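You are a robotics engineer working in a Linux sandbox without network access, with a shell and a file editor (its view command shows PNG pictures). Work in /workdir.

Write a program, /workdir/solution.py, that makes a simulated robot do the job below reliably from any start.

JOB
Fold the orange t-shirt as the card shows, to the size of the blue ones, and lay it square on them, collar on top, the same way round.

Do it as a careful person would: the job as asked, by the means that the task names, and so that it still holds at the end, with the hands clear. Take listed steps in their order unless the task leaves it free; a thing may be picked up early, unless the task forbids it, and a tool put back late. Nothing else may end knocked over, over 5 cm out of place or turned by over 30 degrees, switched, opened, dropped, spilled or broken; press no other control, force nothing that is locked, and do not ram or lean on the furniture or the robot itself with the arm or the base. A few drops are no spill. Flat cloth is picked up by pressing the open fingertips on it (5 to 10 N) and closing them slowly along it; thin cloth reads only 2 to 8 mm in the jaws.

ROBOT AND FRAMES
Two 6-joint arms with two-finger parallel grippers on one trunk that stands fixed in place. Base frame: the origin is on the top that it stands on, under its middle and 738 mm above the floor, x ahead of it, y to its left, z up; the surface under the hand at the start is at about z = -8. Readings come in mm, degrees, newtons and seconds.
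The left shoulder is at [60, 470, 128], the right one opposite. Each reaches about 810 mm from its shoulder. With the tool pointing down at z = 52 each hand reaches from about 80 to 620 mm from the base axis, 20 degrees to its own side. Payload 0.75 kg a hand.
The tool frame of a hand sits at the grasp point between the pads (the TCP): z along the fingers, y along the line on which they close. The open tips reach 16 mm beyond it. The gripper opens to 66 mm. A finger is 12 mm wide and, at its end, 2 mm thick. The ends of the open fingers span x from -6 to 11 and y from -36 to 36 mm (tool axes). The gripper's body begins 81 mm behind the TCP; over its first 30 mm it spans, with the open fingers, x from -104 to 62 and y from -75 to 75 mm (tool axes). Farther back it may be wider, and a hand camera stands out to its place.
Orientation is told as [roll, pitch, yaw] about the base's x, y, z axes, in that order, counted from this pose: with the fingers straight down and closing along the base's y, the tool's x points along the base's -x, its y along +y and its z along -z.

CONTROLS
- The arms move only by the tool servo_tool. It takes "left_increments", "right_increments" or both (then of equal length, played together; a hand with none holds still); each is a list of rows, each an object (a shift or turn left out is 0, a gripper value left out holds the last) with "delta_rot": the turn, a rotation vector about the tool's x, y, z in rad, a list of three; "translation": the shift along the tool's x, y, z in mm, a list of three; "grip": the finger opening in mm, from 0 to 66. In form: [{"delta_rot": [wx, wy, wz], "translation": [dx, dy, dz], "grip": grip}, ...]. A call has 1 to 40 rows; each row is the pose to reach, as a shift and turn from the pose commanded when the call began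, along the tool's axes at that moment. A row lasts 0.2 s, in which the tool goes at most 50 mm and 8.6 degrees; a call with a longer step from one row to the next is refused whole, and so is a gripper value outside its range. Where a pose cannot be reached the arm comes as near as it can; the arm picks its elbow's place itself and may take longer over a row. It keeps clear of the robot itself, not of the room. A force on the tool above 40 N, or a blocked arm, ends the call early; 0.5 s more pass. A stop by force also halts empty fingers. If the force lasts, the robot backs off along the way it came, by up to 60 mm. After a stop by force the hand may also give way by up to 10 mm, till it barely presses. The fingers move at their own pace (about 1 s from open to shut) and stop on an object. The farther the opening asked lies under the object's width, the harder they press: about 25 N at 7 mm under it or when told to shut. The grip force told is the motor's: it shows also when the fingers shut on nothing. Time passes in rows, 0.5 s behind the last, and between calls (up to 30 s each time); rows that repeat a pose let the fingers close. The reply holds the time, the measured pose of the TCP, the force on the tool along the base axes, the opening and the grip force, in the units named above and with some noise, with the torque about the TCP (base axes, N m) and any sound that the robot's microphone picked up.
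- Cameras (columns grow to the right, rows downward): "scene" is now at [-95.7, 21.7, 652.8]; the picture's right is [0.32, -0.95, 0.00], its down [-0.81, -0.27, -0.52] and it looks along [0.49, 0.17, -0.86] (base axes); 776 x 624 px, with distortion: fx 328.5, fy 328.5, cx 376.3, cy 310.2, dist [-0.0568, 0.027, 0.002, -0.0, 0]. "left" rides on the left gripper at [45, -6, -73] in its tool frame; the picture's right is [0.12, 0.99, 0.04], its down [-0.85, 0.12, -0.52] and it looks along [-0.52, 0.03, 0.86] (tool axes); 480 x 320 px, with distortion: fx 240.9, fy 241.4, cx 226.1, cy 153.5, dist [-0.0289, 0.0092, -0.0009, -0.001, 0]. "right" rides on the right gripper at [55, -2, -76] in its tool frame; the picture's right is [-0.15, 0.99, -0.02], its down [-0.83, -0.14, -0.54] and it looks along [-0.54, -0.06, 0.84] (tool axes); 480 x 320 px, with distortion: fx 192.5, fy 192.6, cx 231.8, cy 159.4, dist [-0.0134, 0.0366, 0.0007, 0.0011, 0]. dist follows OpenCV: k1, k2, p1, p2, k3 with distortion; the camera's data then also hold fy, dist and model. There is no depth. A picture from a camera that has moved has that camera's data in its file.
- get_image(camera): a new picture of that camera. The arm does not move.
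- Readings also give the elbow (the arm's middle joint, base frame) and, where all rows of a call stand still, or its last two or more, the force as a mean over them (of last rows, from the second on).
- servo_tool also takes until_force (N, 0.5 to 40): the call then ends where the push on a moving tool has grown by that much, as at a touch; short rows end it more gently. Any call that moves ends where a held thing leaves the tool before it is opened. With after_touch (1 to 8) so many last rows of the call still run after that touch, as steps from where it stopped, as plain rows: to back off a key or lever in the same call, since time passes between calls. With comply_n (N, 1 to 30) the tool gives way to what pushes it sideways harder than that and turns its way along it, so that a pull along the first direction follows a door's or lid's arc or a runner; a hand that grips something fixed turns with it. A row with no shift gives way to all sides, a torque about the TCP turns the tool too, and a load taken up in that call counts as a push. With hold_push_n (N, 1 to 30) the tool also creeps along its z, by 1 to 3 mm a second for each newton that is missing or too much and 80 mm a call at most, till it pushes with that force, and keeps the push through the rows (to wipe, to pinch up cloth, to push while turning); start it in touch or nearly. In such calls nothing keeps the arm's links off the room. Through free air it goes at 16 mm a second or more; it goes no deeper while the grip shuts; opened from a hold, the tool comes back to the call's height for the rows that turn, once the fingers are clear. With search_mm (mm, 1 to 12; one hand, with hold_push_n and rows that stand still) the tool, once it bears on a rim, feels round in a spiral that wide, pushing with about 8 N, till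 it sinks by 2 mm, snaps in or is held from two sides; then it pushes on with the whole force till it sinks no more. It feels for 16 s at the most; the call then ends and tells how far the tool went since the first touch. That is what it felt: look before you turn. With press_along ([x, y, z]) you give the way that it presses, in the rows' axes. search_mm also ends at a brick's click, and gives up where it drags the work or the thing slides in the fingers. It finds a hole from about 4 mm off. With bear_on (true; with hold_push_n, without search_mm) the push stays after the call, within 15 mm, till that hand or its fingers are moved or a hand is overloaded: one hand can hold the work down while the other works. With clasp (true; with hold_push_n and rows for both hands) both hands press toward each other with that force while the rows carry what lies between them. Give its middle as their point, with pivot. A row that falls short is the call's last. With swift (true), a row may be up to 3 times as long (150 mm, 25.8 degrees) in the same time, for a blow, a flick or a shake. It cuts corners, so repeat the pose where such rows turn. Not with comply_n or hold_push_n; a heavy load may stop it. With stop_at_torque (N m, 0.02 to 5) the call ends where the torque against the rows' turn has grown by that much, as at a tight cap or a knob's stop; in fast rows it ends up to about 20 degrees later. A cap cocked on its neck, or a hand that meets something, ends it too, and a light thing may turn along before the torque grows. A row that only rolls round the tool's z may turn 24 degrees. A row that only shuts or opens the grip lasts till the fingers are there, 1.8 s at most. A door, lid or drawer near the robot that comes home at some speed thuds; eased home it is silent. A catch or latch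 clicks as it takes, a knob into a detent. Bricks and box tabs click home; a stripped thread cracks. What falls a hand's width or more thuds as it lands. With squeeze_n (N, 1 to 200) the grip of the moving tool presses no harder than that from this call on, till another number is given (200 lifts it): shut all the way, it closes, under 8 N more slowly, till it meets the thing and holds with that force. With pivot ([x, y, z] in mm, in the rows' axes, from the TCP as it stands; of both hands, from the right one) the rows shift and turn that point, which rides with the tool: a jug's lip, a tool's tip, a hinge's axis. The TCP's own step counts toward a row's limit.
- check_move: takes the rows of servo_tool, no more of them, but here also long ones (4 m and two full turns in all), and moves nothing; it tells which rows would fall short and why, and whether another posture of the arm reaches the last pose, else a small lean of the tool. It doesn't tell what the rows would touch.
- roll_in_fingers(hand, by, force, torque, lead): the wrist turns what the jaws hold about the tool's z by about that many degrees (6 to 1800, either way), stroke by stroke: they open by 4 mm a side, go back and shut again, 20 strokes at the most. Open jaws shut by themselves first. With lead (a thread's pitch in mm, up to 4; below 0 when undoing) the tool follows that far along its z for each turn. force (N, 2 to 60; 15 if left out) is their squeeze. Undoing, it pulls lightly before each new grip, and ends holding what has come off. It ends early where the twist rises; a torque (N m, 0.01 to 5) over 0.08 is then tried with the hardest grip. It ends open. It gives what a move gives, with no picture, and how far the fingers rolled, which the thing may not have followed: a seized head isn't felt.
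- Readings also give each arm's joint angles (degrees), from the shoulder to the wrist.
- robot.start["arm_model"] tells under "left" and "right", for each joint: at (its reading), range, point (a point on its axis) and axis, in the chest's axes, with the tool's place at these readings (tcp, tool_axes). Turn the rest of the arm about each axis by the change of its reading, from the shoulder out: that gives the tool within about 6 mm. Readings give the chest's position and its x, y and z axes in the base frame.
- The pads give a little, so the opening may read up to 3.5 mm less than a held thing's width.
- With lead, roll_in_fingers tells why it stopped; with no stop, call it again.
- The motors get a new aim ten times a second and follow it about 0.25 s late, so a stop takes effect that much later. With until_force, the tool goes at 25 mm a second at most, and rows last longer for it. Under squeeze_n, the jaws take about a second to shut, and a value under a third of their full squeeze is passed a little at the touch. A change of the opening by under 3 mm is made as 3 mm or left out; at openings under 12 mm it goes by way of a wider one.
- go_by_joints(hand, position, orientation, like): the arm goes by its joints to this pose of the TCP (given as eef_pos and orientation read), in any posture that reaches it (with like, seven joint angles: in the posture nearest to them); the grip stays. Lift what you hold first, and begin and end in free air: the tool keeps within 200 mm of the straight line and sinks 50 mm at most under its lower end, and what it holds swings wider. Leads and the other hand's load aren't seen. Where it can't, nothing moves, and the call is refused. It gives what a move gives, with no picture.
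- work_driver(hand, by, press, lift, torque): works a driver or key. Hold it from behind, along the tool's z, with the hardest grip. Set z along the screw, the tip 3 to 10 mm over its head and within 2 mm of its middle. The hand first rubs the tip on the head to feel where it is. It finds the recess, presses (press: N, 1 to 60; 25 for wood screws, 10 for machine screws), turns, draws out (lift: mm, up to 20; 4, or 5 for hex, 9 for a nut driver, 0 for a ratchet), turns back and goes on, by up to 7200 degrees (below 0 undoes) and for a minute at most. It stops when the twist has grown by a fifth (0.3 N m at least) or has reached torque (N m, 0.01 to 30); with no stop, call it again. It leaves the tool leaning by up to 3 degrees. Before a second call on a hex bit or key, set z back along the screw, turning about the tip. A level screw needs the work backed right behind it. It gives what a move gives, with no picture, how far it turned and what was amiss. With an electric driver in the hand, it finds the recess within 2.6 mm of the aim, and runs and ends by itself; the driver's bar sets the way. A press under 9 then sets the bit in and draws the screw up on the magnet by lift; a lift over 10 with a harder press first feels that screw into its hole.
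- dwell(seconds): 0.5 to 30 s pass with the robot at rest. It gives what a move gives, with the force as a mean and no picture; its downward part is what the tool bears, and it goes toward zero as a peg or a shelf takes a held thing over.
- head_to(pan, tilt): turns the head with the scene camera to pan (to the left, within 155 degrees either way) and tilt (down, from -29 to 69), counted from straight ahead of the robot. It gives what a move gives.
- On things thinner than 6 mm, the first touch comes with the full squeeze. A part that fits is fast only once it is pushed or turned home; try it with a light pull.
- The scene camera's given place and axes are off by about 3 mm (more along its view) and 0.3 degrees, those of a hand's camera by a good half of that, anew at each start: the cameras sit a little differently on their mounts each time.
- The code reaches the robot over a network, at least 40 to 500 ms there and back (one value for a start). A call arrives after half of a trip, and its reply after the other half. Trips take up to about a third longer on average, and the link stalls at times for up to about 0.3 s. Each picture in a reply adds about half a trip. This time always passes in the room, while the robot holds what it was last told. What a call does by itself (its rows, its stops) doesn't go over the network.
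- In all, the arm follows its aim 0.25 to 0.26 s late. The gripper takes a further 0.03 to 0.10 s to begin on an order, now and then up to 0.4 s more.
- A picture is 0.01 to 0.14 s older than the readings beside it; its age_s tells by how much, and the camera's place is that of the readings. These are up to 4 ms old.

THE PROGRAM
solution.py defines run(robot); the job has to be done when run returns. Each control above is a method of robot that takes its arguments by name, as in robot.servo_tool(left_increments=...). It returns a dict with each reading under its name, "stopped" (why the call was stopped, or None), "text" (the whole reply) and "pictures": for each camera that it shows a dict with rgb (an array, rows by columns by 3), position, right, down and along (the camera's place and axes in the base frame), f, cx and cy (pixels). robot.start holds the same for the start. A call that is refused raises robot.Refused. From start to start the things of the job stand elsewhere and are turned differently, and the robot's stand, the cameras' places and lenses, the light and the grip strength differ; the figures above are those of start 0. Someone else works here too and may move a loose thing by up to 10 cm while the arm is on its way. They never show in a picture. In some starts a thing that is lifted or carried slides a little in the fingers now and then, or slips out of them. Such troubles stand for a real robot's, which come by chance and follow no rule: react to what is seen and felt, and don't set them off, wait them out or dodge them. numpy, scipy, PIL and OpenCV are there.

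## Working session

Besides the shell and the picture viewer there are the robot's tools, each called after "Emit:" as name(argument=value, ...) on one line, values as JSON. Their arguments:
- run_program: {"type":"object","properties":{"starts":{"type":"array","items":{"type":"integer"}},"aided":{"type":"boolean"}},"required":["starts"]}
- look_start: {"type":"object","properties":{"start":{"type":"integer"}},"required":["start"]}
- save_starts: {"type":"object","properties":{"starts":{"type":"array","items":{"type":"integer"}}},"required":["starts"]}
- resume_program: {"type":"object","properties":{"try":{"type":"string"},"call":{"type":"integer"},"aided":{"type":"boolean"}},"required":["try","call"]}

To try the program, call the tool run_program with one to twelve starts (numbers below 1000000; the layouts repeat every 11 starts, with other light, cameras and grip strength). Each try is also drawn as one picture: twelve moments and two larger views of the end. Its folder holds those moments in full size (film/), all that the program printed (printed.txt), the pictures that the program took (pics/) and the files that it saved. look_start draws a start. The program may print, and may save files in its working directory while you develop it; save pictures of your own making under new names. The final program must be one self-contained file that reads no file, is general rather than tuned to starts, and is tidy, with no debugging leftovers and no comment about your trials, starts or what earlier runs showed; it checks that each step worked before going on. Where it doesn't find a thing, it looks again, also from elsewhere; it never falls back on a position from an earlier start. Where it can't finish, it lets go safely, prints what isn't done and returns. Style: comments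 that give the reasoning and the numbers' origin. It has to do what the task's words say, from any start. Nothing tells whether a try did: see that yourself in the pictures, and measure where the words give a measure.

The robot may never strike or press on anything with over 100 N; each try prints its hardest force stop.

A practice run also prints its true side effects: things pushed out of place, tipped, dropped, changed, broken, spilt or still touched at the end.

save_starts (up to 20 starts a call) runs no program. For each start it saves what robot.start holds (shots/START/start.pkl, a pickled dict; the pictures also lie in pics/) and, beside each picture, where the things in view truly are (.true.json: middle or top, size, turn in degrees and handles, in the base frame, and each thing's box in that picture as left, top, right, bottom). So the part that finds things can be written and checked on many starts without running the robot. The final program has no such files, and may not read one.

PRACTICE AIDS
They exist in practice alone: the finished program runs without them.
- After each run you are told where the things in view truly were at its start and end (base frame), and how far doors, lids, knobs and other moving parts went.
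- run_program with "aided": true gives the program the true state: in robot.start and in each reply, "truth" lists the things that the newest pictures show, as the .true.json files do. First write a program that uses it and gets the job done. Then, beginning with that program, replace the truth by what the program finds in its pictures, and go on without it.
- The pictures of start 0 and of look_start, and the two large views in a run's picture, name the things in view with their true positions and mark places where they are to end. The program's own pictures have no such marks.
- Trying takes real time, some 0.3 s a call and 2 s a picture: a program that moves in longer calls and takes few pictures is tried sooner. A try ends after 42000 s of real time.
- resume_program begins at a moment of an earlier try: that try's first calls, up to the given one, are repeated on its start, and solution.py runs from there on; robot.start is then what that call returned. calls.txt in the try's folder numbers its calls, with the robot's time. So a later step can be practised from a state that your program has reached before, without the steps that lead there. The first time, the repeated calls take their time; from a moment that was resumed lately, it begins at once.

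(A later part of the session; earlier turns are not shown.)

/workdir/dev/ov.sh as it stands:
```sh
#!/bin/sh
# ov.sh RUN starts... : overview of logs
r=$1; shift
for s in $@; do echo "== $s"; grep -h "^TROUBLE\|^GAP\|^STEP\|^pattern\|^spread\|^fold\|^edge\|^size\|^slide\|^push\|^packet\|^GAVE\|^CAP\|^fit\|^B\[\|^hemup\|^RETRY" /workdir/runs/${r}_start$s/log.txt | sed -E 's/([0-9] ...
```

Emit:
run_program(starts=[22,23,24,25,26,27,28,29,30,31,32,33], aided=true)

```text
start 22: the program ran to its end; ended at 247 s after 117 calls; force stops 1, the hardest at 40 N; side effects: cp pile was pushed out of place; picture: runs/050_start22/film.png
truly, at the start (base frame, mm): orange t-shirt middle [190.0, 219.0, 20.0], its own corners (two of the hem, then the upper outer ends) [[198.0, 168.0, -7.0], [168.0, 226.0, -7.0], [128.0, 282.0, -7.0], [256.0, 182.0, -7.0]], the middle of its top edge [175.0, 274.0, 13.0], 20% lying open; folded blue t-shirt middle [224.0, -185.0, 21.0]; folded blue t-shirt middle [230.0, -190.0, 1.0]; folding card middle [648.0, 192.0, 124.0], turned -81.0 degrees; clothes peg box middle [790.0, -413.0, 42.0], turned -90.0 degrees
truly, at the end (base frame, mm): orange t-shirt middle [293.0, 113.0, -1.0], its own corners (two of the hem, then the upper outer ends) [[406.0, -79.0, -7.0], [118.0, -79.0, -7.0], [106.0, 225.0, 5.0], [405.0, 170.0, 4.0]], the middle of its top edge [314.0, 178.0, -3.0], 74% lying open; folded blue t-shirt middle [321.0, -372.0, 20.0]; folded blue t-shirt middle [325.0, -372.0, 1.0]

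start 23: the program ran to its end; ended at 362 s after 170 calls; force stops 0; side effects: cp pile was pushed out of place; picture: runs/050_start23/film.png
truly, at the start (base frame, mm): orange t-shirt middle [172.0, 118.0, 26.0], its own corners (two of the hem, then the upper outer ends) [[178.0, 66.0, -1.0], [150.0, 126.0, -2.0], [113.0, 183.0, -2.0], [237.0, 78.0, -2.0]], the middle of its top edge [159.0, 173.0, 19.0], 20% lying open; folded blue t-shirt middle [262.0, -213.0, 27.0]; folded blue t-shirt middle [269.0, -219.0, 7.0]; clothes peg box middle [763.0, -483.0, 47.0], turned -94.0 degrees
truly, at the end (base frame, mm): orange t-shirt middle [250.0, -63.0, 44.0], its own corners (two of the hem, then the upper outer ends) [[330.0, -19.0, 42.0], [303.0, -159.0, 24.0], [306.0, -31.0, 44.0], [311.0, -88.0, 38.0]], the middle of its top edge [383.0, -64.0, 40.0], 32% lying open; folded blue t-shirt middle [287.0, -58.0, 23.0]; folded blue t-shirt middle [293.0, -63.0, 5.0]

start 24: the program ran to its end; ended at 275 s after 134 calls; force stops 1, the hardest at 45 N; side effects: cp pile was pushed out of place; picture: runs/050_start24/film.png
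truly, at the start (base frame, mm): orange t-shirt middle [322.0, -84.0, 22.0], its own corners (two of the hem, then the upper outer ends) [[342.0, -37.0, -5.0], [336.0, -102.0, -6.0], [341.0, -170.0, -6.0], [286.0, -18.0, -6.0]], the middle of its top edge [306.0, -139.0, 15.0], 20% lying open; folded blue t-shirt middle [297.0, 303.0, 23.0]; folded blue t-shirt middle [289.0, 306.0, 3.0]
truly, at the end (base frame, mm): orange t-shirt middle [269.0, -188.0, 6.0], its own corners (two of the hem, then the upper outer ends) [[362.0, -202.0, -3.0], [361.0, -141.0, 0.0], [278.0, -192.0, 9.0], [293.0, -131.0, 5.0]], the middle of its top edge [375.0, -194.0, -5.0], 25% lying open; folded blue t-shirt middle [321.0, 69.0, 20.0]; folded blue t-shirt middle [313.0, 75.0, 2.0]

start 25: the program ran to its end; ended at 338 s after 179 calls; force stops 2, the hardest at 50 N; side effects: cp pile was pushed out of place; picture: runs/050_start25/film.png
truly, at the start (base frame, mm): orange t-shirt middle [328.0, -115.0, 22.0], its own corners (two of the hem, then the upper outer ends) [[343.0, -65.0, -5.0], [344.0, -131.0, -6.0], [356.0, -198.0, -6.0], [284.0, -52.0, -6.0]], the middle of its top edge [318.0, -171.0, 15.0], 20% lying open; folded blue t-shirt middle [337.0, 285.0, 23.0]; folded blue t-shirt middle [329.0, 287.0, 3.0]
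truly, at the end (base frame, mm): orange t-shirt middle [328.0, 64.0, 43.0], its own corners (two of the hem, then the upper outer ends) [[217.0, 11.0, 43.0], [273.0, 148.0, 40.0], [328.0, 125.0, 57.0], [305.0, 30.0, 30.0]], the middle of its top edge [214.0, 58.0, 36.0], 27% lying open; folded blue t-shirt middle [319.0, 62.0, 19.0]; folded blue t-shirt middle [313.0, 69.0, 1.0]

start 26: the program ran to its end; ended at 361 s after 212 calls; force stops 3, the hardest at 44 N; side effects: cp pile was pushed out of place; picture: runs/050_start26/film.png
truly, at the start (base frame, mm): orange t-shirt middle [270.0, 207.0, 26.0], its own corners (two of the hem, then the upper outer ends) [[267.0, 156.0, -1.0], [251.0, 219.0, -2.0], [224.0, 282.0, -2.0], [327.0, 157.0, -2.0]], the middle of its top edge [267.0, 264.0, 19.0], 20% lying open; clothes peg box middle [752.0, -453.0, 47.0], turned -96.0 degrees; folded blue t-shirt middle [133.0, -166.0, 27.0]; folded blue t-shirt middle [140.0, -170.0, 7.0]; folding card middle [681.0, 172.0, 130.0], turned -85.0 degrees
truly, at the end (base frame, mm): orange t-shirt middle [279.0, -67.0, 46.0], its own corners (two of the hem, then the upper outer ends) [[386.0, 10.0, 50.0], [351.0, -115.0, 47.0], [342.0, -40.0, 36.0], [300.0, -107.0, 45.0]], the middle of its top edge [398.0, -58.0, 39.0], 29% lying open; folded blue t-shirt middle [301.0, -64.0, 23.0]; folded blue t-shirt middle [305.0, -70.0, 6.0]

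start 27: the program ran to its end; ended at 324 s after 190 calls; force stops 1, the hardest at 42 N; side effects: none; picture: runs/050_start27/film.png
truly, at the start (base frame, mm): orange t-shirt middle [314.0, -116.0, 19.0], its own corners (two of the hem, then the upper outer ends) [[317.0, -65.0, -8.0], [334.0, -128.0, -9.0], [362.0, -190.0, -8.0], [257.0, -67.0, -8.0]], the middle of its top edge [318.0, -173.0, 12.0], 21% lying open; folded blue t-shirt middle [357.0, 276.0, 20.0]; folded blue t-shirt middle [356.0, 284.0, 0.0]
truly, at the end (base frame, mm): orange t-shirt middle [385.0, 266.0, 39.0], its own corners (two of the hem, then the upper outer ends) [[320.0, 284.0, 47.0], [354.0, 395.0, 36.0], [357.0, 338.0, 39.0], [346.0, 288.0, 27.0]], the middle of its top edge [304.0, 341.0, 33.0], 28% lying open; folded blue t-shirt middle [378.0, 269.0, 16.0]; folded blue t-shirt middle [379.0, 276.0, -1.0]

start 28: the program ran to its end; ended at 310 s after 160 calls; force stops 0; side effects: none; picture: runs/050_start28/film.png
truly, at the start (base frame, mm): orange t-shirt middle [270.0, 3.0, 24.0], its own corners (two of the hem, then the upper outer ends) [[277.0, 54.0, -3.0], [289.0, -11.0, -4.0], [312.0, -75.0, -3.0], [217.0, 57.0, -3.0]], the middle of its top edge [270.0, -54.0, 17.0], 20% lying open; folded blue t-shirt middle [293.0, 385.0, 25.0]; folded blue t-shirt middle [287.0, 390.0, 5.0]
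truly, at the end (base frame, mm): orange t-shirt middle [328.0, 392.0, 44.0], its own corners (two of the hem, then the upper outer ends) [[267.0, 288.0, 40.0], [238.0, 426.0, 41.0], [285.0, 450.0, 49.0], [310.0, 362.0, 45.0]], the middle of its top edge [199.0, 400.0, 38.0], 29% lying open; folded blue t-shirt middle [300.0, 381.0, 22.0]; folded blue t-shirt middle [292.0, 387.0, 4.0]

start 29: the program ran to its end; ended at 245 s after 97 calls; force stops 0; side effects: none; picture: runs/050_start29/film.png
truly, at the start (base frame, mm): orange t-shirt middle [252.0, 54.0, 23.0], its own corners (two of the hem, then the upper outer ends) [[249.0, 2.0, -5.0], [232.0, 66.0, -5.0], [205.0, 128.0, -5.0], [309.0, 4.0, -5.0]], the middle of its top edge [248.0, 111.0, 16.0], 20% lying open; folded blue t-shirt middle [310.0, -434.0, 24.0]; folded blue t-shirt middle [318.0, -436.0, 4.0]; folding card middle [693.0, -21.0, 127.0], turned -84.0 degrees
truly, at the end (base frame, mm): orange t-shirt middle [219.0, 74.0, 6.0], its own corners (two of the hem, then the upper outer ends) [[303.0, 247.0, 11.0], [344.0, 10.0, 1.0], [123.0, -132.0, -5.0], [318.0, 234.0, 23.0]], the middle of its top edge [296.0, 7.0, 6.0], 45% lying open; folded blue t-shirt middle [310.0, -434.0, 24.0]; folded blue t-shirt middle [318.0, -436.0, 4.0]; flower pot middle [636.0, 605.0, 40.0], turned -32.0 degrees

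start 30: the program ran to its end; ended at 327 s after 182 calls; force stops 2, the hardest at 51 N; side effects: cp pile was pushed out of place; picture: runs/050_start30/film.png
truly, at the start (base frame, mm): orange t-shirt middle [264.0, 207.0, 28.0], its own corners (two of the hem, then the upper outer ends) [[238.0, 163.0, 0.0], [252.0, 227.0, 0.0], [256.0, 295.0, 0.0], [292.0, 137.0, 0.0]], the middle of its top edge [286.0, 260.0, 21.0], 20% lying open; clothes peg box middle [742.0, -438.0, 49.0], turned -97.0 degrees; folded blue t-shirt middle [187.0, -200.0, 29.0]; folded blue t-shirt middle [191.0, -207.0, 9.0]; folding card middle [674.0, 180.0, 132.0], turned -88.0 degrees
truly, at the end (base frame, mm): orange t-shirt middle [255.0, -65.0, 45.0], its own corners (two of the hem, then the upper outer ends) [[329.0, 12.0, 43.0], [260.0, -169.0, 41.0], [293.0, -71.0, 31.0], [349.0, -54.0, 31.0]], the middle of its top edge [393.0, -91.0, 40.0], 36% lying open; folded blue t-shirt middle [295.0, -70.0, 25.0]; folded blue t-shirt middle [299.0, -76.0, 7.0]

start 31: the program ran to its end; ended at 333 s after 184 calls; force stops 1, the hardest at 45 N; side effects: none; picture: runs/050_start31/film.png
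truly, at the start (base frame, mm): orange t-shirt middle [308.0, -261.0, 26.0], its own corners (two of the hem, then the upper outer ends) [[343.0, -223.0, -2.0], [316.0, -283.0, -2.0], [297.0, -349.0, -2.0], [296.0, -186.0, -2.0]], the middle of its top edge [275.0, -307.0, 19.0], 20% lying open; folded blue t-shirt middle [266.0, 216.0, 27.0]; folded blue t-shirt middle [258.0, 213.0, 7.0]
truly, at the end (base frame, mm): orange t-shirt middle [290.0, 234.0, 44.0], its own corners (two of the hem, then the upper outer ends) [[265.0, 146.0, 38.0], [183.0, 226.0, 36.0], [255.0, 261.0, 47.0], [238.0, 244.0, 41.0]], the middle of its top edge [228.0, 124.0, 40.0], 29% lying open; folded blue t-shirt middle [274.0, 207.0, 22.0]; folded blue t-shirt middle [264.0, 205.0, 5.0]

start 32: the program ran to its end; ended at 307 s after 163 calls; force stops 1, the hardest at 45 N; side effects: cp pile was pushed out of place; picture: runs/050_start32/film.png
truly, at the start (base frame, mm): orange t-shirt middle [298.0, -19.0, 26.0], its own corners (two of the hem, then the upper outer ends) [[311.0, 31.0, -1.0], [315.0, -34.0, -2.0], [330.0, -101.0, -2.0], [252.0, 41.0, -2.0]], the middle of its top edge [291.0, -75.0, 19.0], 20% lying open; folded blue t-shirt middle [422.0, 362.0, 27.0]; folded blue t-shirt middle [413.0, 362.0, 7.0]
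truly, at the end (base frame, mm): orange t-shirt middle [341.0, 61.0, 45.0], its own corners (two of the hem, then the upper outer ends) [[249.0, 38.0, 35.0], [258.0, 117.0, 43.0], [307.0, 43.0, 51.0], [287.0, 44.0, 44.0]], the middle of its top edge [225.0, 71.0, 39.0], 27% lying open; folded blue t-shirt middle [322.0, 59.0, 23.0]; folded blue t-shirt middle [318.0, 67.0, 6.0]

start 33: the program ran to its end; ended at 404 s after 198 calls; force stops 3, the hardest at 48 N; side effects: cp pile was pushed out of place; picture: runs/050_start33/film.png
truly, at the start (base frame, mm): orange t-shirt middle [190.0, 219.0, 20.0], its own corners (two of the hem, then the upper outer ends) [[198.0, 168.0, -7.0], [168.0, 226.0, -7.0], [128.0, 282.0, -7.0], [256.0, 182.0, -7.0]], the middle of its top edge [175.0, 274.0, 13.0], 20% lying open; folded blue t-shirt middle [224.0, -185.0, 21.0]; folded blue t-shirt middle [230.0, -190.0, 1.0]; clothes peg box middle [790.0, -413.0, 42.0], turned -90.0 degrees
truly, at the end (base frame, mm): orange t-shirt middle [264.0, -72.0, 39.0], its own corners (two of the hem, then the upper outer ends) [[370.0, -21.0, 35.0], [286.0, -169.0, 12.0], [322.0, -104.0, 30.0], [332.0, -39.0, 41.0]], the middle of its top edge [382.0, -51.0, 33.0], 28% lying open; folded blue t-shirt middle [290.0, -66.0, 18.0]; folded blue t-shirt middle [295.0, -72.0, 0.0]
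```

```bash
cd /workdir && sed -i 's/\^laid/^fit\\|^B\\[\\|^hemup/; s/\\|^pile//; s/\\|^drag//; s/\\|^stretch//; s/cut -c1-120/cut -c1-150/' dev/ov.sh && sh dev/ov.sh 050 22 23 24 25 26 27 28 29 30 31 32 33 | sed -E 's/push (left|right)[^;]*;/P;/g; s/GAP[^;]*;/G;/g'
```

```text
== 22
pattern 32970 17 20 hem 186 sh 149;STEP heap
pat 43373 19 -100 hem 167 sh 156;STEP diagonal
pat 87143 59 -50 hem 216 sh 3;TROUBLE eased ['right'];STEP sideways
pat 109357 55 85 hem 23 sh 71;STEP hem
pat 140085 63 -5 hem 12 sh 0 up True;STEP sideways
pat 115071 55 85 hem 31 sh 44;TROUBLE lay_anew the right hand holds nothing;STEP failed
pat 112594 40 85 hem 39 sh 49;TROUBLE lay_anew stopped in row 4 (right hand): the held thing left the tool; the commanded pose is now the measured one;STEP failed
pat 114713 45 80 hem 31 sh 58;CAP;
== 23
pattern 31641 15 20 hem 175 sh 155;STEP heap
pat 54748 18 -80 hem 124 sh 145;STEP diagonal
pat 79582 23 -50 hem 144 sh 105;STEP diagonal
pat 91335 57 -40 hem 213 sh 7;STEP shoulders
pat 139195 89 180 hem 15 sh 0 up True;STEP hem
pat 144919 95 0 hem 6 sh 2;spread [123 -3] -1 w 305 l 431 sl 243 miss 0
fold 139 55 0 -81;edge [114 3] -1 [90 84 ];fold 147 66 0 81;size [327 1] -0 w 172 l 427 beyond 6 fill 0;hemup [24 56] [27 -57] 0;size [449 4 ] 0 w 186 l 200 beyond 13 fill 0
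slide [449 4 ] 0 186 200 -> [280 190] -180;packet [292 175] 161 177 199;fit 22 1 edges [99 102] out [2 7] 14 white 0 0 spine 14;fit -0 -1 edges [100 105] out [3 2] 13 white 5992 [69 -4 ] spine -10;fit 0 -2 edges [99 105] out [3 2] 13 white 5937 [70 -3] spine -26;B[(-1,70),(1,-70),(191,-90),(203,90)] O[(-22,77),(-20,-90),(181,-103),(184,102)] neck(207,-2) hem[(153,42),(128,-98)] sl[(130,30),(135,-27)] top45;
== 24
pattern 30720 14 25 hem 300 sh 148;STEP heap
pat 50918 20 100 hem 126 sh 155;STEP diagonal
pat 104548 59 -35 hem 183 sh 8 up True;STEP sideways
pat 118414 56 -85 hem 22 sh 58;STEP hem
pat 146787 73 0 hem 15 sh 1;spread [126 -1] 3 w 313 l 424 sl 220 miss 7
fold 111 62 0 -81;edge [117 -2] 4 [92 83];fold 150 67 0 81;size [326 18] 6 w 166 l 429 beyond 17 fill 1;hemup [40 56] [20 -57] -0;size [450 27] 8 w 172 l 208 beyond 10 fill 1
slide [450 27] 8 172 208 -> [280 -190] -0;packet [276 -186] 4 177 202;TROUBLE turn_over_onto_pile stopped in row 1 (right hand): the force on the tool passed its limit at 45 N (the readings are from after the stop); the ;GAVE UP stopped in row 1 (right hand): the force on the tool passed its limit at 45 N (the readings are from after the stop); the commanded pose is no;
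== 25
pattern 32555 14 30 hem 295 sh 133;STEP heap
pat 45337 22 -140 hem 132 sh 191;STEP diagonal
pat 93532 57 -40 hem 213 sh 7;STEP sideways
pat 112139 37 -80 hem 49 sh 55;STEP hem
pat 139724 68 10 hem 35 sh 2;spread [133 -35] 25 w 313 l 423 sl 165 miss 36;TROUBLE eased ['right'];STEP hem
pat 141001 45 10 hem 34 sh 0;spread [113 -10] 12 w 320 l 417 sl 181 miss 21;TROUBLE eased ['right'];STEP hem
pat 139202 49 5 hem 23 sh 4;spread [111 4] 9 w 323 l 412 sl 187 miss 12
fold 81 53 0 -81;edge [111 10] 8 [89 73];fold 107 68 0 108;size [309 35] 11 w 177 l 420 beyond 17 fill 0;hemup [35 62] [9 -51] -5;size [426 56] 18 w 178 l 208 beyond 10 fill 0
slide [427 56] 18 178 208 -> [280 -190] -0;packet [278 -183] 2 176 208;fit -16 -6 edges [89 102] out [3 3] 18 white 4586 [47 -6] spine -22;fit 5 -0 edges [95 100] out [1 4] 19 white 5212 [71 -3] spine -3;fit 5 0 edges [95 98] out [1 4 ] 20 white 5534 [71 -3] spine -9;B[(-2,69),(2,-69),(195,-90),(200,90)] O[(20,89),(23,-89),(206,90),(212,-87)] neck(216,11) hem[(211,58),(162,-81)] sl[(106,-61),(124,35)] top51;
== 26
pattern 33722 18 5 hem 286 sh 134;STEP heap
pat 61065 25 -90 hem 201 sh 127;STEP diagonal
pat 101741 71 40 hem 193 sh 1;STEP shoulders
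pat 138464 94 175 hem 16 sh 6 up True;TROUBLE lay_anew the left hand holds nothing;STEP failed
pat 137008 86 175 hem 35 sh 9 up True;STEP hem
pat 149235 62 5 hem 24 sh 1;spread [99 -15] 7 w 317 l 429 sl 244 miss 13;TROUBLE lay_anew stopped in row 3 (right hand): the force on the tool passed its limit at 42 N (the readings are from after the stop); the commanded p;STEP failed
pat 149763 66 5 hem 21 sh 0;spread [98 -14] 7 w 318 l 430 sl 242 miss 10;TROUBLE eased ['right'];STEP hem
pat 149575 75 0 hem 10 sh 0;spread [113 -1] 1 w 315 l 432 sl 241 miss 2
fold 138 54 0 -81;edge [101 -2] 2 [87 65];TROUBLE fold_right_side the left hand holds nothing;edge [101 -4] 1 [90 67];fold 141 59 0 108;size [316 -4] 2 w 171 l 436 beyond 7 fill 0;TROUBLE fold_hem_up stopped in row 3 (right hand): the force on the tool passed its limit at 41 N (the readings are from after the stop); the commande;TROUBLE fold_hem_up the left hand holds nothing;hemup [33 58] [24 -55] -1;size [437 0] 6 w 179 l 204 beyond 17 fill 0
slide [437 0] 5 179 204 -> [280 190] -180;packet [270 192] 171 179 218;fit -8 4 edges [96 98] out [12 2] 19 white 0 0 spine 99;fit 1 -0 edges [96 101 ] out [6 3] 20 white 0 0 spine 109;fit 3 -1 edges [96 102] out [5 2] 20 white 5874 [82 -3] spine -4;B[(0,-67),(0,67),(190,-90),(201,90)] O[(-1,-91),(-1,79),(184,105),(207,-94)] neck(207,15) hem[(190,82),(165,-45)] sl[(150,29),(114,-41)] top51;
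== 27
pattern 31380 12 -145 hem 295 sh 125;STEP heap
pat 47366 18 90 hem 128 sh 147;STEP diagonal
pat 87626 45 -35 hem 225 sh 5;STEP sideways
pat 109870 58 -85 hem 42 sh 68;STEP hem
pat 139677 88 5 hem 19 sh 2;spread [90 -11 ] 5 w 314 l 419 sl 198 miss 8;STEP hem
pat 143096 75 -5 hem 15 sh 0;spread [106 -0] -2 w 316 l 423 sl 212 miss 5
fold 106 62 0 -81;edge [101 12] -4 [92 82];fold 128 68 0 81;size [311 -4] -4 w 170 l 427 beyond 18 fill 0;TROUBLE eased ['left'];hemup [29 53] [29 -60] 0;size [428 -14] -3 w 180 l 215 beyond 7 fill 0
slide [428 -14] -3 180 215 -> [280 -190] -0;packet [278 -178] -0 181 207;fit -14 -2 edges [100 103] out [0 2] 15 white 5832 [53 -3] spine -15;fit 9 -0 edges [107 105] out [2 4] 15 white 6008 [77 -6] spine -0;fit 1 0 edges [110 107] out [4 6] 15 white 5476 [74 -3] spine -8;fit 1 0 edges [110 107] out [4 6] 14 white 5266 [74 -4] spine -11;B[(-1,68),(1,-68),(187,-90),(204,90)] O[(13,-76),(13,92),(195,109),(196,-107)] neck(212,-7) hem[(168,31),(206,-83)] sl[(168,-38),(148,13)] top47;P;P;B[(-3,68),(3,-68),(194,-78),(221,78)] O[(9,87),(19,-78),(187,112),(202,-97)] neck(214,0) hem[(165,33),(211,-73)] sl[(172,-32),(148,13)] top50;
== 28
pattern 30835 13 -70 hem 278 sh 144;STEP heap
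pat 43860 22 105 hem 169 sh 167;STEP diagonal
pat 91804 55 -35 hem 213 sh 12;STEP sideways
pat 114620 63 -80 hem 17 sh 54;STEP hem
pat 143104 62 5 hem 14 sh 0;spread [116 -7] 2 w 312 l 428 sl 193 miss 0
fold 84 64 0 -81;edge [107 -10] 3 [84 83];fold 121 72 0 108;size [321 -1] 2 w 177 l 425 beyond 17 fill 0;hemup [25 52] [28 -61] 2;size [444 -2 ] 7 w 182 l 197 beyond 15 fill 0
slide [444 -2] 7 182 197 -> [280 -190] -0;packet [282 -185] -0 185 199;fit 9 -12 edges [92 106] out [4 1] 15 white 5939 [67 -16] spine -17;fit 0 -0 edges [108 101] out [1 1] 16 white 5932 [61 -14] spine -27;fit -1 -0 edges [107 102] out [1 1] 15 white 5758 [61 -18] spine -32;B[(-5,68),(5,-68),(203,-78),(224,78)] O[(-11,79),(1,-90),(202,82),(211,-88)] neck(211,-19) hem[(152,99),(170,-42)] sl[(122,-61),(104,32)] top48;P;P;B[(0,-68),(0,68),(200,-79),(222,79)] O[(-9,77),(-4,-91),(199,78),(206,-93)] neck(209,-25) hem[(155,94),(167,-46)] sl[(118,-64),(103,26)] top49;
== 29
pattern 32450 16 -40 hem 206 sh 143;STEP heap
pat 50189 25 -80 hem 183 sh 133;STEP diagonal
pat 85316 40 120 hem 65 sh 159;STEP hem
pat 124739 80 0 hem 9 sh 12 up True;TROUBLE lay_anew the left hand holds nothing;STEP failed
pat 122407 74 0 hem 8 sh 23 up True;TROUBLE lay_anew the left hand holds nothing;STEP failed
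pat 121716 72 0 hem 3 sh 40 up True;STEP diagonal
pat 66855 28 85 hem 169 sh 111;CAP;
== 30
pattern 33670 18 -15 hem 290 sh 138;STEP heap
pat 56363 25 80 hem 159 sh 189;STEP diagonal
pat 80040 24 45 hem 197 sh 37;STEP shoulders
pat 126674 55 165 hem 36 sh 30 up True;STEP hem
pat 138898 75 5 hem 32 sh 0;spread [111 -3 ] 6 w 317 l 426 sl 164 miss 21;STEP hem
pat 138994 57 5 hem 31 sh 0;spread [107 2] 5 w 321 l 423 sl 168 miss 19;TROUBLE eased ['right'];STEP hem
pat 136667 67 0 hem 15 sh 2;spread [100 9] 1 w 314 l 423 sl 176 miss 10
fold 73 44 0 -108;edge [92 6] 3 [96 91 ];fold 110 72 0 108;size [305 26] 6 w 170 l 430 beyond 6 fill 0;TROUBLE eased ['right'];hemup [29 53] [25 -60] 1;size [432 36 ] 12 w 176 l 206 beyond 7 fill 0
slide [432 35] 12 176 206 -> [280 190] -180;packet [284 194] 179 178 224;fit 17 2 edges [99 97] out [6 9] 17 white 5883 [112 3] spine 8;fit 22 6 edges [107 100] out [9 7] 14 white 5910 [93 1] spine -9;fit 4 7 edges [112 102] out [6 11] 15 white 5972 [74 1] spine -31;fit 5 6 edges [112 103] out [6 11 ] 16 white 5891 [77 -0] spine -42;B[(-1,-68),(1,68),(188,-91),(199,91)] O[(-39,-77),(-18,92),(186,-106),(197,116)] neck(209,-18) hem[(141,83),(78,-100)] sl[(108,-1),(164,17)] top47;
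== 31
pattern 31202 16 5 hem 303 sh 144;STEP heap
pat 45483 21 -170 hem 246 sh 67;STEP diagonal
pat 104893 63 -40 hem 183 sh 5 up True;STEP sideways
pat 113190 58 -80 hem 23 sh 66;STEP hem
pat 141975 82 5 hem 21 sh 0;spread [114 -8] 4 w 310 l 424 sl 204 miss 11
fold 98 54 0 -81;edge [106 -10] 5 [89 90];fold 146 61 0 81;size [317 13] 3 w 170 l 425 beyond 14 fill 0;TROUBLE eased ['right'];hemup [35 53] [27 -62] 3;size [431 21] 5 w 183 l 202 beyond 11 fill 0
slide [431 21] 5 182 202 -> [280 -190] -0;packet [279 -185] 5 181 204;fit -2 6 edges [98 95] out [1 6] 16 white 5775 [50 0] spine -23;fit -1 7 edges [99 95] out [1 5] 16 white 5622 [50 2] spine -34;B[(-3,67),(3,-67),(194,-91),(199,91)] O[(-9,86),(11,-105),(192,95),(207,-77)] neck(206,18) hem[(165,36),(147,-81)] sl[(78,-42),(100,-45)] top49;P;P;P;P;B[(-6,65),(6,-65),(197,-79),(211,79)] O[(-22,77),(-4,-93),(183,97),(205,-74)] neck(201,21) hem[(161,37),(149,-77)] sl[(77,-42),(101,-45)] top46;
== 32
pattern 30806 14 30 hem 298 sh 142;STEP heap
pat 47910 19 -175 hem 239 sh 79;STEP diagonal
pat 77736 16 -45 hem 189 sh 62;STEP diagonal
pat 79641 22 -40 hem 178 sh 59;STEP sideways
pat 91042 43 -85 hem 12 sh 105;STEP hem
pat 143880 63 0 hem 5 sh 0;spread [126 -6] 1 w 315 l 432 sl 202 miss 0
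fold 123 68 0 -81;edge [124 -0] 0 [92 88];fold 103 74 0 81;size [333 2] -2 w 166 l 425 beyond 10 fill 0;TROUBLE eased ['left'];hemup [26 53] [31 -60] 1;size [446 -5] -5 w 166 l 205 beyond 4 fill 0
slide [446 -5] -4 166 204 -> [280 -190] -0;packet [278 -185] -1 168 199;fit -0 -5 edges [88 98] out [1 2] 14 white 4917 [58 -0] spine -15;fit 0 -5 edges [88 98] out [2 1] 14 white 5447 [58 -0] spine -24;B[(-1,-68),(1,68),(193,-90),(200,90)] O[(1,-83),(3,84),(203,82),(205,-95)] neck(209,-5) hem[(183,26),(178,-53)] sl[(125,18),(145,18)] top43;
== 33
pattern 33272 17 20 hem 183 sh 141;STEP heap
pat 40855 23 -80 hem 189 sh 165;STEP diagonal
pat 76475 19 45 hem 190 sh 49;STEP diagonal
pat 100869 63 35 hem 211 sh 1 up True;STEP sideways
pat 111777 60 85 hem 17 sh 57;STEP hem
pat 140709 81 0 hem 16 sh 0;spread [122 9] -0 w 313 l 420 sl 197 miss 5
fold 93 56 0 -81;edge [114 8] 0 [89 89];fold 108 66 0 81;size [330 14] 2 w 171 l 432 beyond 16 fill 0;TROUBLE eased ['right'];TROUBLE fold_hem_up the left hand holds nothing;TROUBLE eased ['right'];TROUBLE fold_hem_up the right hand holds nothing;TROUBLE eased ['right'];hemup [31 60] [41 -67 ] 1;size [443 8] 6 w 178 l 190 beyond 14 fill 1
slide [443 8] 6 178 190 -> [280 190] -180;packet [283 192] 159 180 201;fit -9 9 edges [88 81] out [11 24] 18 white 5067 [83 0] spine -7;fit -2 5 edges [89 94] out [9 8] 17 white 4811 [90 -0] spine 3;fit -1 5 edges [89 95] out [9 12 ] 16 white 4770 [90 2] spine -10;B[(0,-69),(0,69),(192,-90),(202,90)] O[(-9,-79),(3,75),(188,96),(198,-79)] neck(203,17) hem[(191,47),(108,-101)] sl[(144,-36),(153,29)] top53;
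```

```bash
cd /workdir && wc -l src/* && cat src/00* src/10_geometry.py src/20_arms.py
```

```text
   66 src/10_geometry.py
  233 src/20_arms.py
  273 src/30_vision.py
  304 src/40_handling.py
  154 src/45_pushing.py
  179 src/50_spreading.py
  117 src/60_folding.py
  108 src/70_stacking.py
 1434 total
import itertools
from collections import namedtuple
from contextlib import suppress

import cv2
import numpy as np
from scipy import ndimage
from scipy.spatial import cKDTree
from scipy.spatial.transform import Rotation

# ---------------------------------------------------------------------------
# Geometry.  Lengths are in mm and angles in degrees, in the base frame.
# ---------------------------------------------------------------------------


def unit(v):
    v = np.asarray(v, float)
    return v / max(np.linalg.norm(v), 1e-9)


def dist(a, b):
    return np.linalg.norm(np.asarray(a, float) - b, axis=-1)


def heading(v):
    return np.degrees(np.arctan2(v[1], v[0]))


def toward(angle):
    return np.array([np.cos(np.radians(angle)), np.sin(np.radians(angle))])


def left_of(v):
    return np.array([-v[1], v[0]], float)


def wrap(angle, period=360):
    return (angle + period / 2) % period - period / 2


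def at(xy, z):
    return np.array([xy[0], xy[1], z], float)


class Frame:
    """Level axes of a shirt: u runs along its middle toward the collar, v to the left of that."""

    def __init__(self, origin, along):
        self.origin, self.along = np.asarray(origin, float), unit(along)
        self.across = left_of(self.along)

    def place(self, u, v):
        return self.origin + u * self.along + v * self.across

    def local(self, points):
        return (points - self.origin) @ self.along, (points - self.origin) @ self.across


class Trouble(Exception):
    """A step did not work; the caller lets go, looks again and goes on from what it sees."""


class Slip(Trouble):
    """The robot stopped because cloth left the fingers."""


# ---------------------------------------------------------------------------
# The arms.  A hand's aim is [x, y, z, yaw, lean x, lean y, opening]: the point
# between the fingertips, the turn about the vertical, and the way and angle in
# which the fingers point off the vertical.
# ---------------------------------------------------------------------------

HANDS = ("left", "right")
SIDE = {"left": 1, "right": -1}
OTHER = {"left": "right", "right": "left"}
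SHOULDER = {hand: np.array([60.0, 470.0 * SIDE[hand], 128.0]) for hand in HANDS}
UPPER_ARM, FOREARM, WRIST = 305.9, 300.0, 200.0    # distances of the joint points in arm_model
TIP = 16.0                                         # the fingertips reach this far beyond the TCP
DOWN = np.diag([-1.0, 1.0, -1.0])                  # the tool's axes at orientation [0, 0, 0]
MARGIN = 20.0                                      # the robot itself keeps about 15 mm between its parts
MAST_RADIUS = 30.0                                 # the trunk, as the scene camera shows it
# Balls (x, y, z in tool axes from the TCP, radius) that cover fingers, rail, cameras and wrist.
HAND_BALLS = np.array([[0, -25, -10, 14], [0, 25, -10, 14], [0, -35, -55, 20], [0, 35, -55, 20],
                       [0, -52, -105, 30], [0, 0, -105, 32], [0, 52, -105, 30], [50, 0, -78, 20],
                       [-45, 0, -115, 30], [-78, 0, -110, 32], [0, 0, -150, 40], [0, 0, -200, 40]], float)


def tool_turn(aim):
    return Rotation.from_rotvec([aim[5], -aim[4], 0.0], degrees=True) * Rotation.from_euler("z", aim[3], degrees=True)


def aim_of(tip, turn, yaw, opening):
    """The aim with this turn of the tool; of its equal yaws, the one nearest to the given one."""
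    fingers = turn.apply([0.0, 0.0, -1.0])
    lean = unit(fingers[:2]) * np.degrees(np.arccos(np.clip(-fingers[2], -1, 1)))
    upright = Rotation.from_rotvec([-lean[1], lean[0], 0.0], degrees=True) * turn
    return np.array([*tip, yaw + wrap(heading(upright.apply([1.0, 0.0, 0.0])) - yaw), *lean, opening])


def pitched(aim, lean):
    """The aim turned as a whole about a level line through the fingertips."""
    return aim_of(aim[:3], Rotation.from_rotvec([lean[1], -lean[0], 0.0], degrees=True) * tool_turn(aim), aim[3], aim[6])


def tool_axes(aim):
    return tool_turn(aim).as_matrix() @ DOWN


def tool_pose(aim):
    axes = tool_axes(aim)
    return aim[:3] - TIP * axes[:, 2], axes


def outward(hand, point):
    """The level direction in which the arm points when its hand is at this point."""
    return unit(np.asarray(point, float)[:2] - SHOULDER[hand][:2])


def elbow(hand, aim):
    """Where the elbow is for this aim, or None if a joint would come within about 5 degrees of its end."""
    axes = tool_axes(aim)
    wrist = aim[:3] - (WRIST + TIP) * axes[:, 2] - SHOULDER[hand]
    out, span = np.hypot(wrist[0], wrist[1]), np.linalg.norm(wrist)
    # A nearly straight elbow shows its friction as a force of 25 N, so it is kept for when leaning does not suffice.
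    if not (out > 70 and 130 < span < min(560 + 1.3 * np.hypot(aim[4], aim[5]), UPPER_ARM + FOREARM - 11)):
        return None
    slope = np.arctan2(out, wrist[2]) - np.arccos((UPPER_ARM**2 + span**2 - FOREARM**2) / (2 * UPPER_ARM * span))
    joint = UPPER_ARM * at(np.sin(slope) * wrist[:2] / out, np.cos(slope))
    forearm = (wrist - joint) / FOREARM
    hinge = unit(np.cross(forearm, axes[:, 2]))
    bend, roll = np.degrees(np.arccos(np.clip([forearm @ axes[:, 2], hinge[:2] @ left_of(wrist[:2] / out)], -1, 1)))
    twist = heading([hinge @ axes[:, 1], np.cross(axes[:, 1], hinge) @ axes[:, 2]])
    twist += 360 * round((aim[3] - heading(wrist) - twist) / 360)    # the yaw counts whole turns too
    # A nearly straight wrist is avoided too: the forearm would have to spin there.
    if np.degrees(slope) < 78 and 14 < bend < 121 and roll < 80 and abs(twist) < 168:
        return SHOULDER[hand] + joint
    return None


def within_reach(hand, aim):
    """The aim with the least extra lean that the arm needs to get there, or None."""
    out = outward(hand, aim)
    for extra in sorted(range(-60, 100, 2), key=abs):
        leant = aim.copy()
        leant[4:6] += extra * out
        if elbow(hand, leant) is not None:
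            return leant
    return None


def balls(hand, aim):
    """Balls in the base frame that cover this hand and its forearm."""
    tcp, axes = tool_pose(aim)
    centres = tcp + HAND_BALLS[:, :3] @ axes.T
    forearm = np.linspace(centres[-1], elbow(hand, aim), 7)[1:]
    return np.vstack([np.column_stack([centres, HAND_BALLS[:, 3]]), np.column_stack([forearm, np.full(6, 35.0)])])


def gap(a, b):
    return (dist(a[:, None, :3], b[None, :, :3]) - a[:, None, 3] - b[None, :, 3]).min()


def mast_gap(a):
    return (np.hypot(a[:, 0], a[:, 1]) - a[:, 3]).min() - MAST_RADIUS


def give(hand, point):
    """mm by which the soft arm yields to 1 N from below; it grows with the square of the lever."""
    return dist(point[:2], SHOULDER[hand][:2]) ** 2 / 3.5e5


class Arms:
    """Moves both hands through absolute aims and keeps track of the commanded poses."""

    def __init__(self, robot):
        self.robot = robot
        self.reply = robot.start
        self.aim = {hand: self.measured(hand) for hand in HANDS}
        self.unsure = set(HANDS)    # hands whose commanded pose is known only as well as it is measured

    def opening(self, hand):
        return self.reply[hand + "_opening"]

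    def measured(self, hand):
        turn = Rotation.from_euler("xyz", self.reply[hand + "_orientation"], degrees=True)
        tip = np.array(self.reply[hand + "_eef_pos"]) + turn.apply([0.0, 0.0, -TIP])
        return aim_of(tip, turn, heading(outward(hand, tip)), np.clip(self.opening(hand), 0, 66))

    def jump(self, hand, aim):
        """Goes to an aim by the joints, which also makes the commanded pose exactly known."""
        tcp, axes = tool_pose(aim)
        angles = Rotation.from_matrix(axes @ DOWN).as_euler("xyz", degrees=True)
        self.reply = self.robot.go_by_joints(hand=hand, position=tcp.tolist(), orientation=angles.tolist())
        self.aim[hand][:6] = (self.measured(hand) if self.reply["stopped"] else aim)[:6]
        if not self.reply["stopped"]:
            self.unsure.discard(hand)

    def go(self, *legs, **options):
        """Plays legs one after the other.  A leg maps hands to aims and may give "step"
        (mm a row at most) and "rows" (so many at least); an empty leg waits for one row."""
        hands = [hand for hand in HANDS if any(hand in leg for leg in legs)]
        rows = [{hand: self.aim[hand] for hand in hands}]
        for leg in legs:
            rows += self._rows(rows[-1], leg, 3 if options.get("swift") else 1)
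        g = min(gap(*(balls(hand, within_reach(hand, row.get(hand, self.aim[hand]))) for hand in HANDS)) for row in rows[::2])  #DEV
        m = min(mast_gap(balls(hand, row[hand])) for row in rows[1:] for hand in row) if len(rows) > 1 and hands else 99  #DEV
        if g < 10 or m < 8: log('GAP', g, m)  #DEV
        for first in range(1, len(rows), 40):
            self._play(rows[first:first + 40], options)

    def can_follow(self, hand, aims):
        """Whether one hand can go on through these aims without a joint reaching its end or meeting the trunk."""
        rows = [{hand: self.aim[hand]}]
        try:
            for aim in aims:
                rows += self._rows(rows[-1], {hand: aim, "step": 25}, 1)
        except Trouble:
            return False
        return min(mast_gap(balls(hand, row[hand])) for row in rows[1:]) > MARGIN

    @staticmethod
    def _rows(start, leg, haste):
        def reach(hand, aim):
            leant = within_reach(hand, np.array(aim, float))
            if leant is None:
                raise Trouble(f"the {hand} hand cannot reach {np.round(aim[:3])}")
            return leant

        def stride(a, b):
            # A row may shift by 50 mm and turn by 8.6 degrees.
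            (p, r), (q, s) = tool_pose(a), tool_pose(b)
            turn = np.degrees(Rotation.from_matrix(r.T @ s).magnitude())
            return max(dist(p, q) / leg.get("step", 48 * haste), turn / (8.3 * haste))

        end = {hand: reach(hand, leg.get(hand, aim)) for hand, aim in start.items()}
        count = max(leg.get("rows", 1), *(int(np.ceil(stride(start[hand], end[hand]))) for hand in start))
        for count in (count + more for more in (0, 1, 2, 4, 7, 12, 20)):
            rows = [{hand: reach(hand, aim + (end[hand] - aim) * k / count) for hand, aim in start.items()}
                    for k in range(1, count + 1)]
            if all(stride(a[hand], b[hand]) <= 1 for a, b in zip([start] + rows, rows) for hand in start):
                return rows
        raise Trouble("there is no smooth way for the hands")

    def _play(self, rows, options):
        increments = {}
        for hand in rows[0]:
            origin, axes = tool_pose(self.aim[hand])
            increments[hand + "_increments"] = [
                {"translation": (axes.T @ (tool_pose(row[hand])[0] - origin)).tolist(),
                 "delta_rot": Rotation.from_matrix(axes.T @ tool_axes(row[hand])).as_rotvec().tolist(),
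                 "grip": float(np.clip(row[hand][6], 0, 66))} for row in rows]
        self.reply = self.robot.servo_tool(**increments, **options)
        for hand, aim in rows[-1].items():
            self.aim[hand] = aim.copy()
        if self.reply["stopped"] or "out of reach" in self.reply["text"]:
            # After a stop the robot takes the measured pose as the commanded one.
            for hand in HANDS:
                self.aim[hand][:6] = self.measured(hand)[:6]
                self.unsure.add(hand)
            why = self.reply["stopped"] or "an arm fell short of its aim"
            raise Slip(why) if "left the tool" in why else Trouble(why)


def changed(aim, to=None, by=(0, 0, 0), z=None, yaw=None, lean=None, grip=None):
    """A copy of an aim with some of its parts replaced."""
    aim = np.array(aim, float)
    if to is not None:
        aim[:len(to)] = to
    for where, value in ((2, z), (3, yaw), (slice(4, 6), lean), (6, grip)):
        if value is not None:
            aim[where] = value
    aim[:3] += by
    return aim


def postures(hand, point, closing, slack):
    """Ways to stand both fingertips level at a point, closing along a direction give or take
    slack degrees, as (cost, aim, balls), the best first.  Only a lean about the closing line
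    keeps the tips level; beyond 32 degrees the hand's camera or motor comes too near the table."""
    arm, found = heading(outward(hand, point)), []
    for off, flip in itertools.product(np.arange(-slack, slack + 1, 15), (90, -90)):
        yaw = arm + wrap(heading(closing) + off + flip - arm)
        for lean in range(-32, 33, 8):
            aim = np.array([*point, yaw, *(lean * toward(yaw)), 0.0])
            if abs(yaw - arm) < 125 and all(elbow(hand, changed(aim, by=[0, 0, dz])) is not None for dz in (-10, 15)):
                body = balls(hand, aim)
                if mast_gap(body) > MARGIN:
                    found.append((abs(off) + 0.6 * abs(lean) + 0.1 * abs(yaw - arm), aim, body))
    return sorted(found, key=lambda way: way[0])


def best_postures(ways):
    """Of each hand's postures, the aims of the cheapest pair in which the hands clear each other, or None."""
    for left, right in sorted(itertools.product(*ways), key=lambda pair: pair[0][0] + pair[1][0])[:4000]:
        if gap(left[2], right[2]) > MARGIN:
            return {"left": left[1], "right": right[1]}
    return None

cat: 'src/00*': No such file or directory
```

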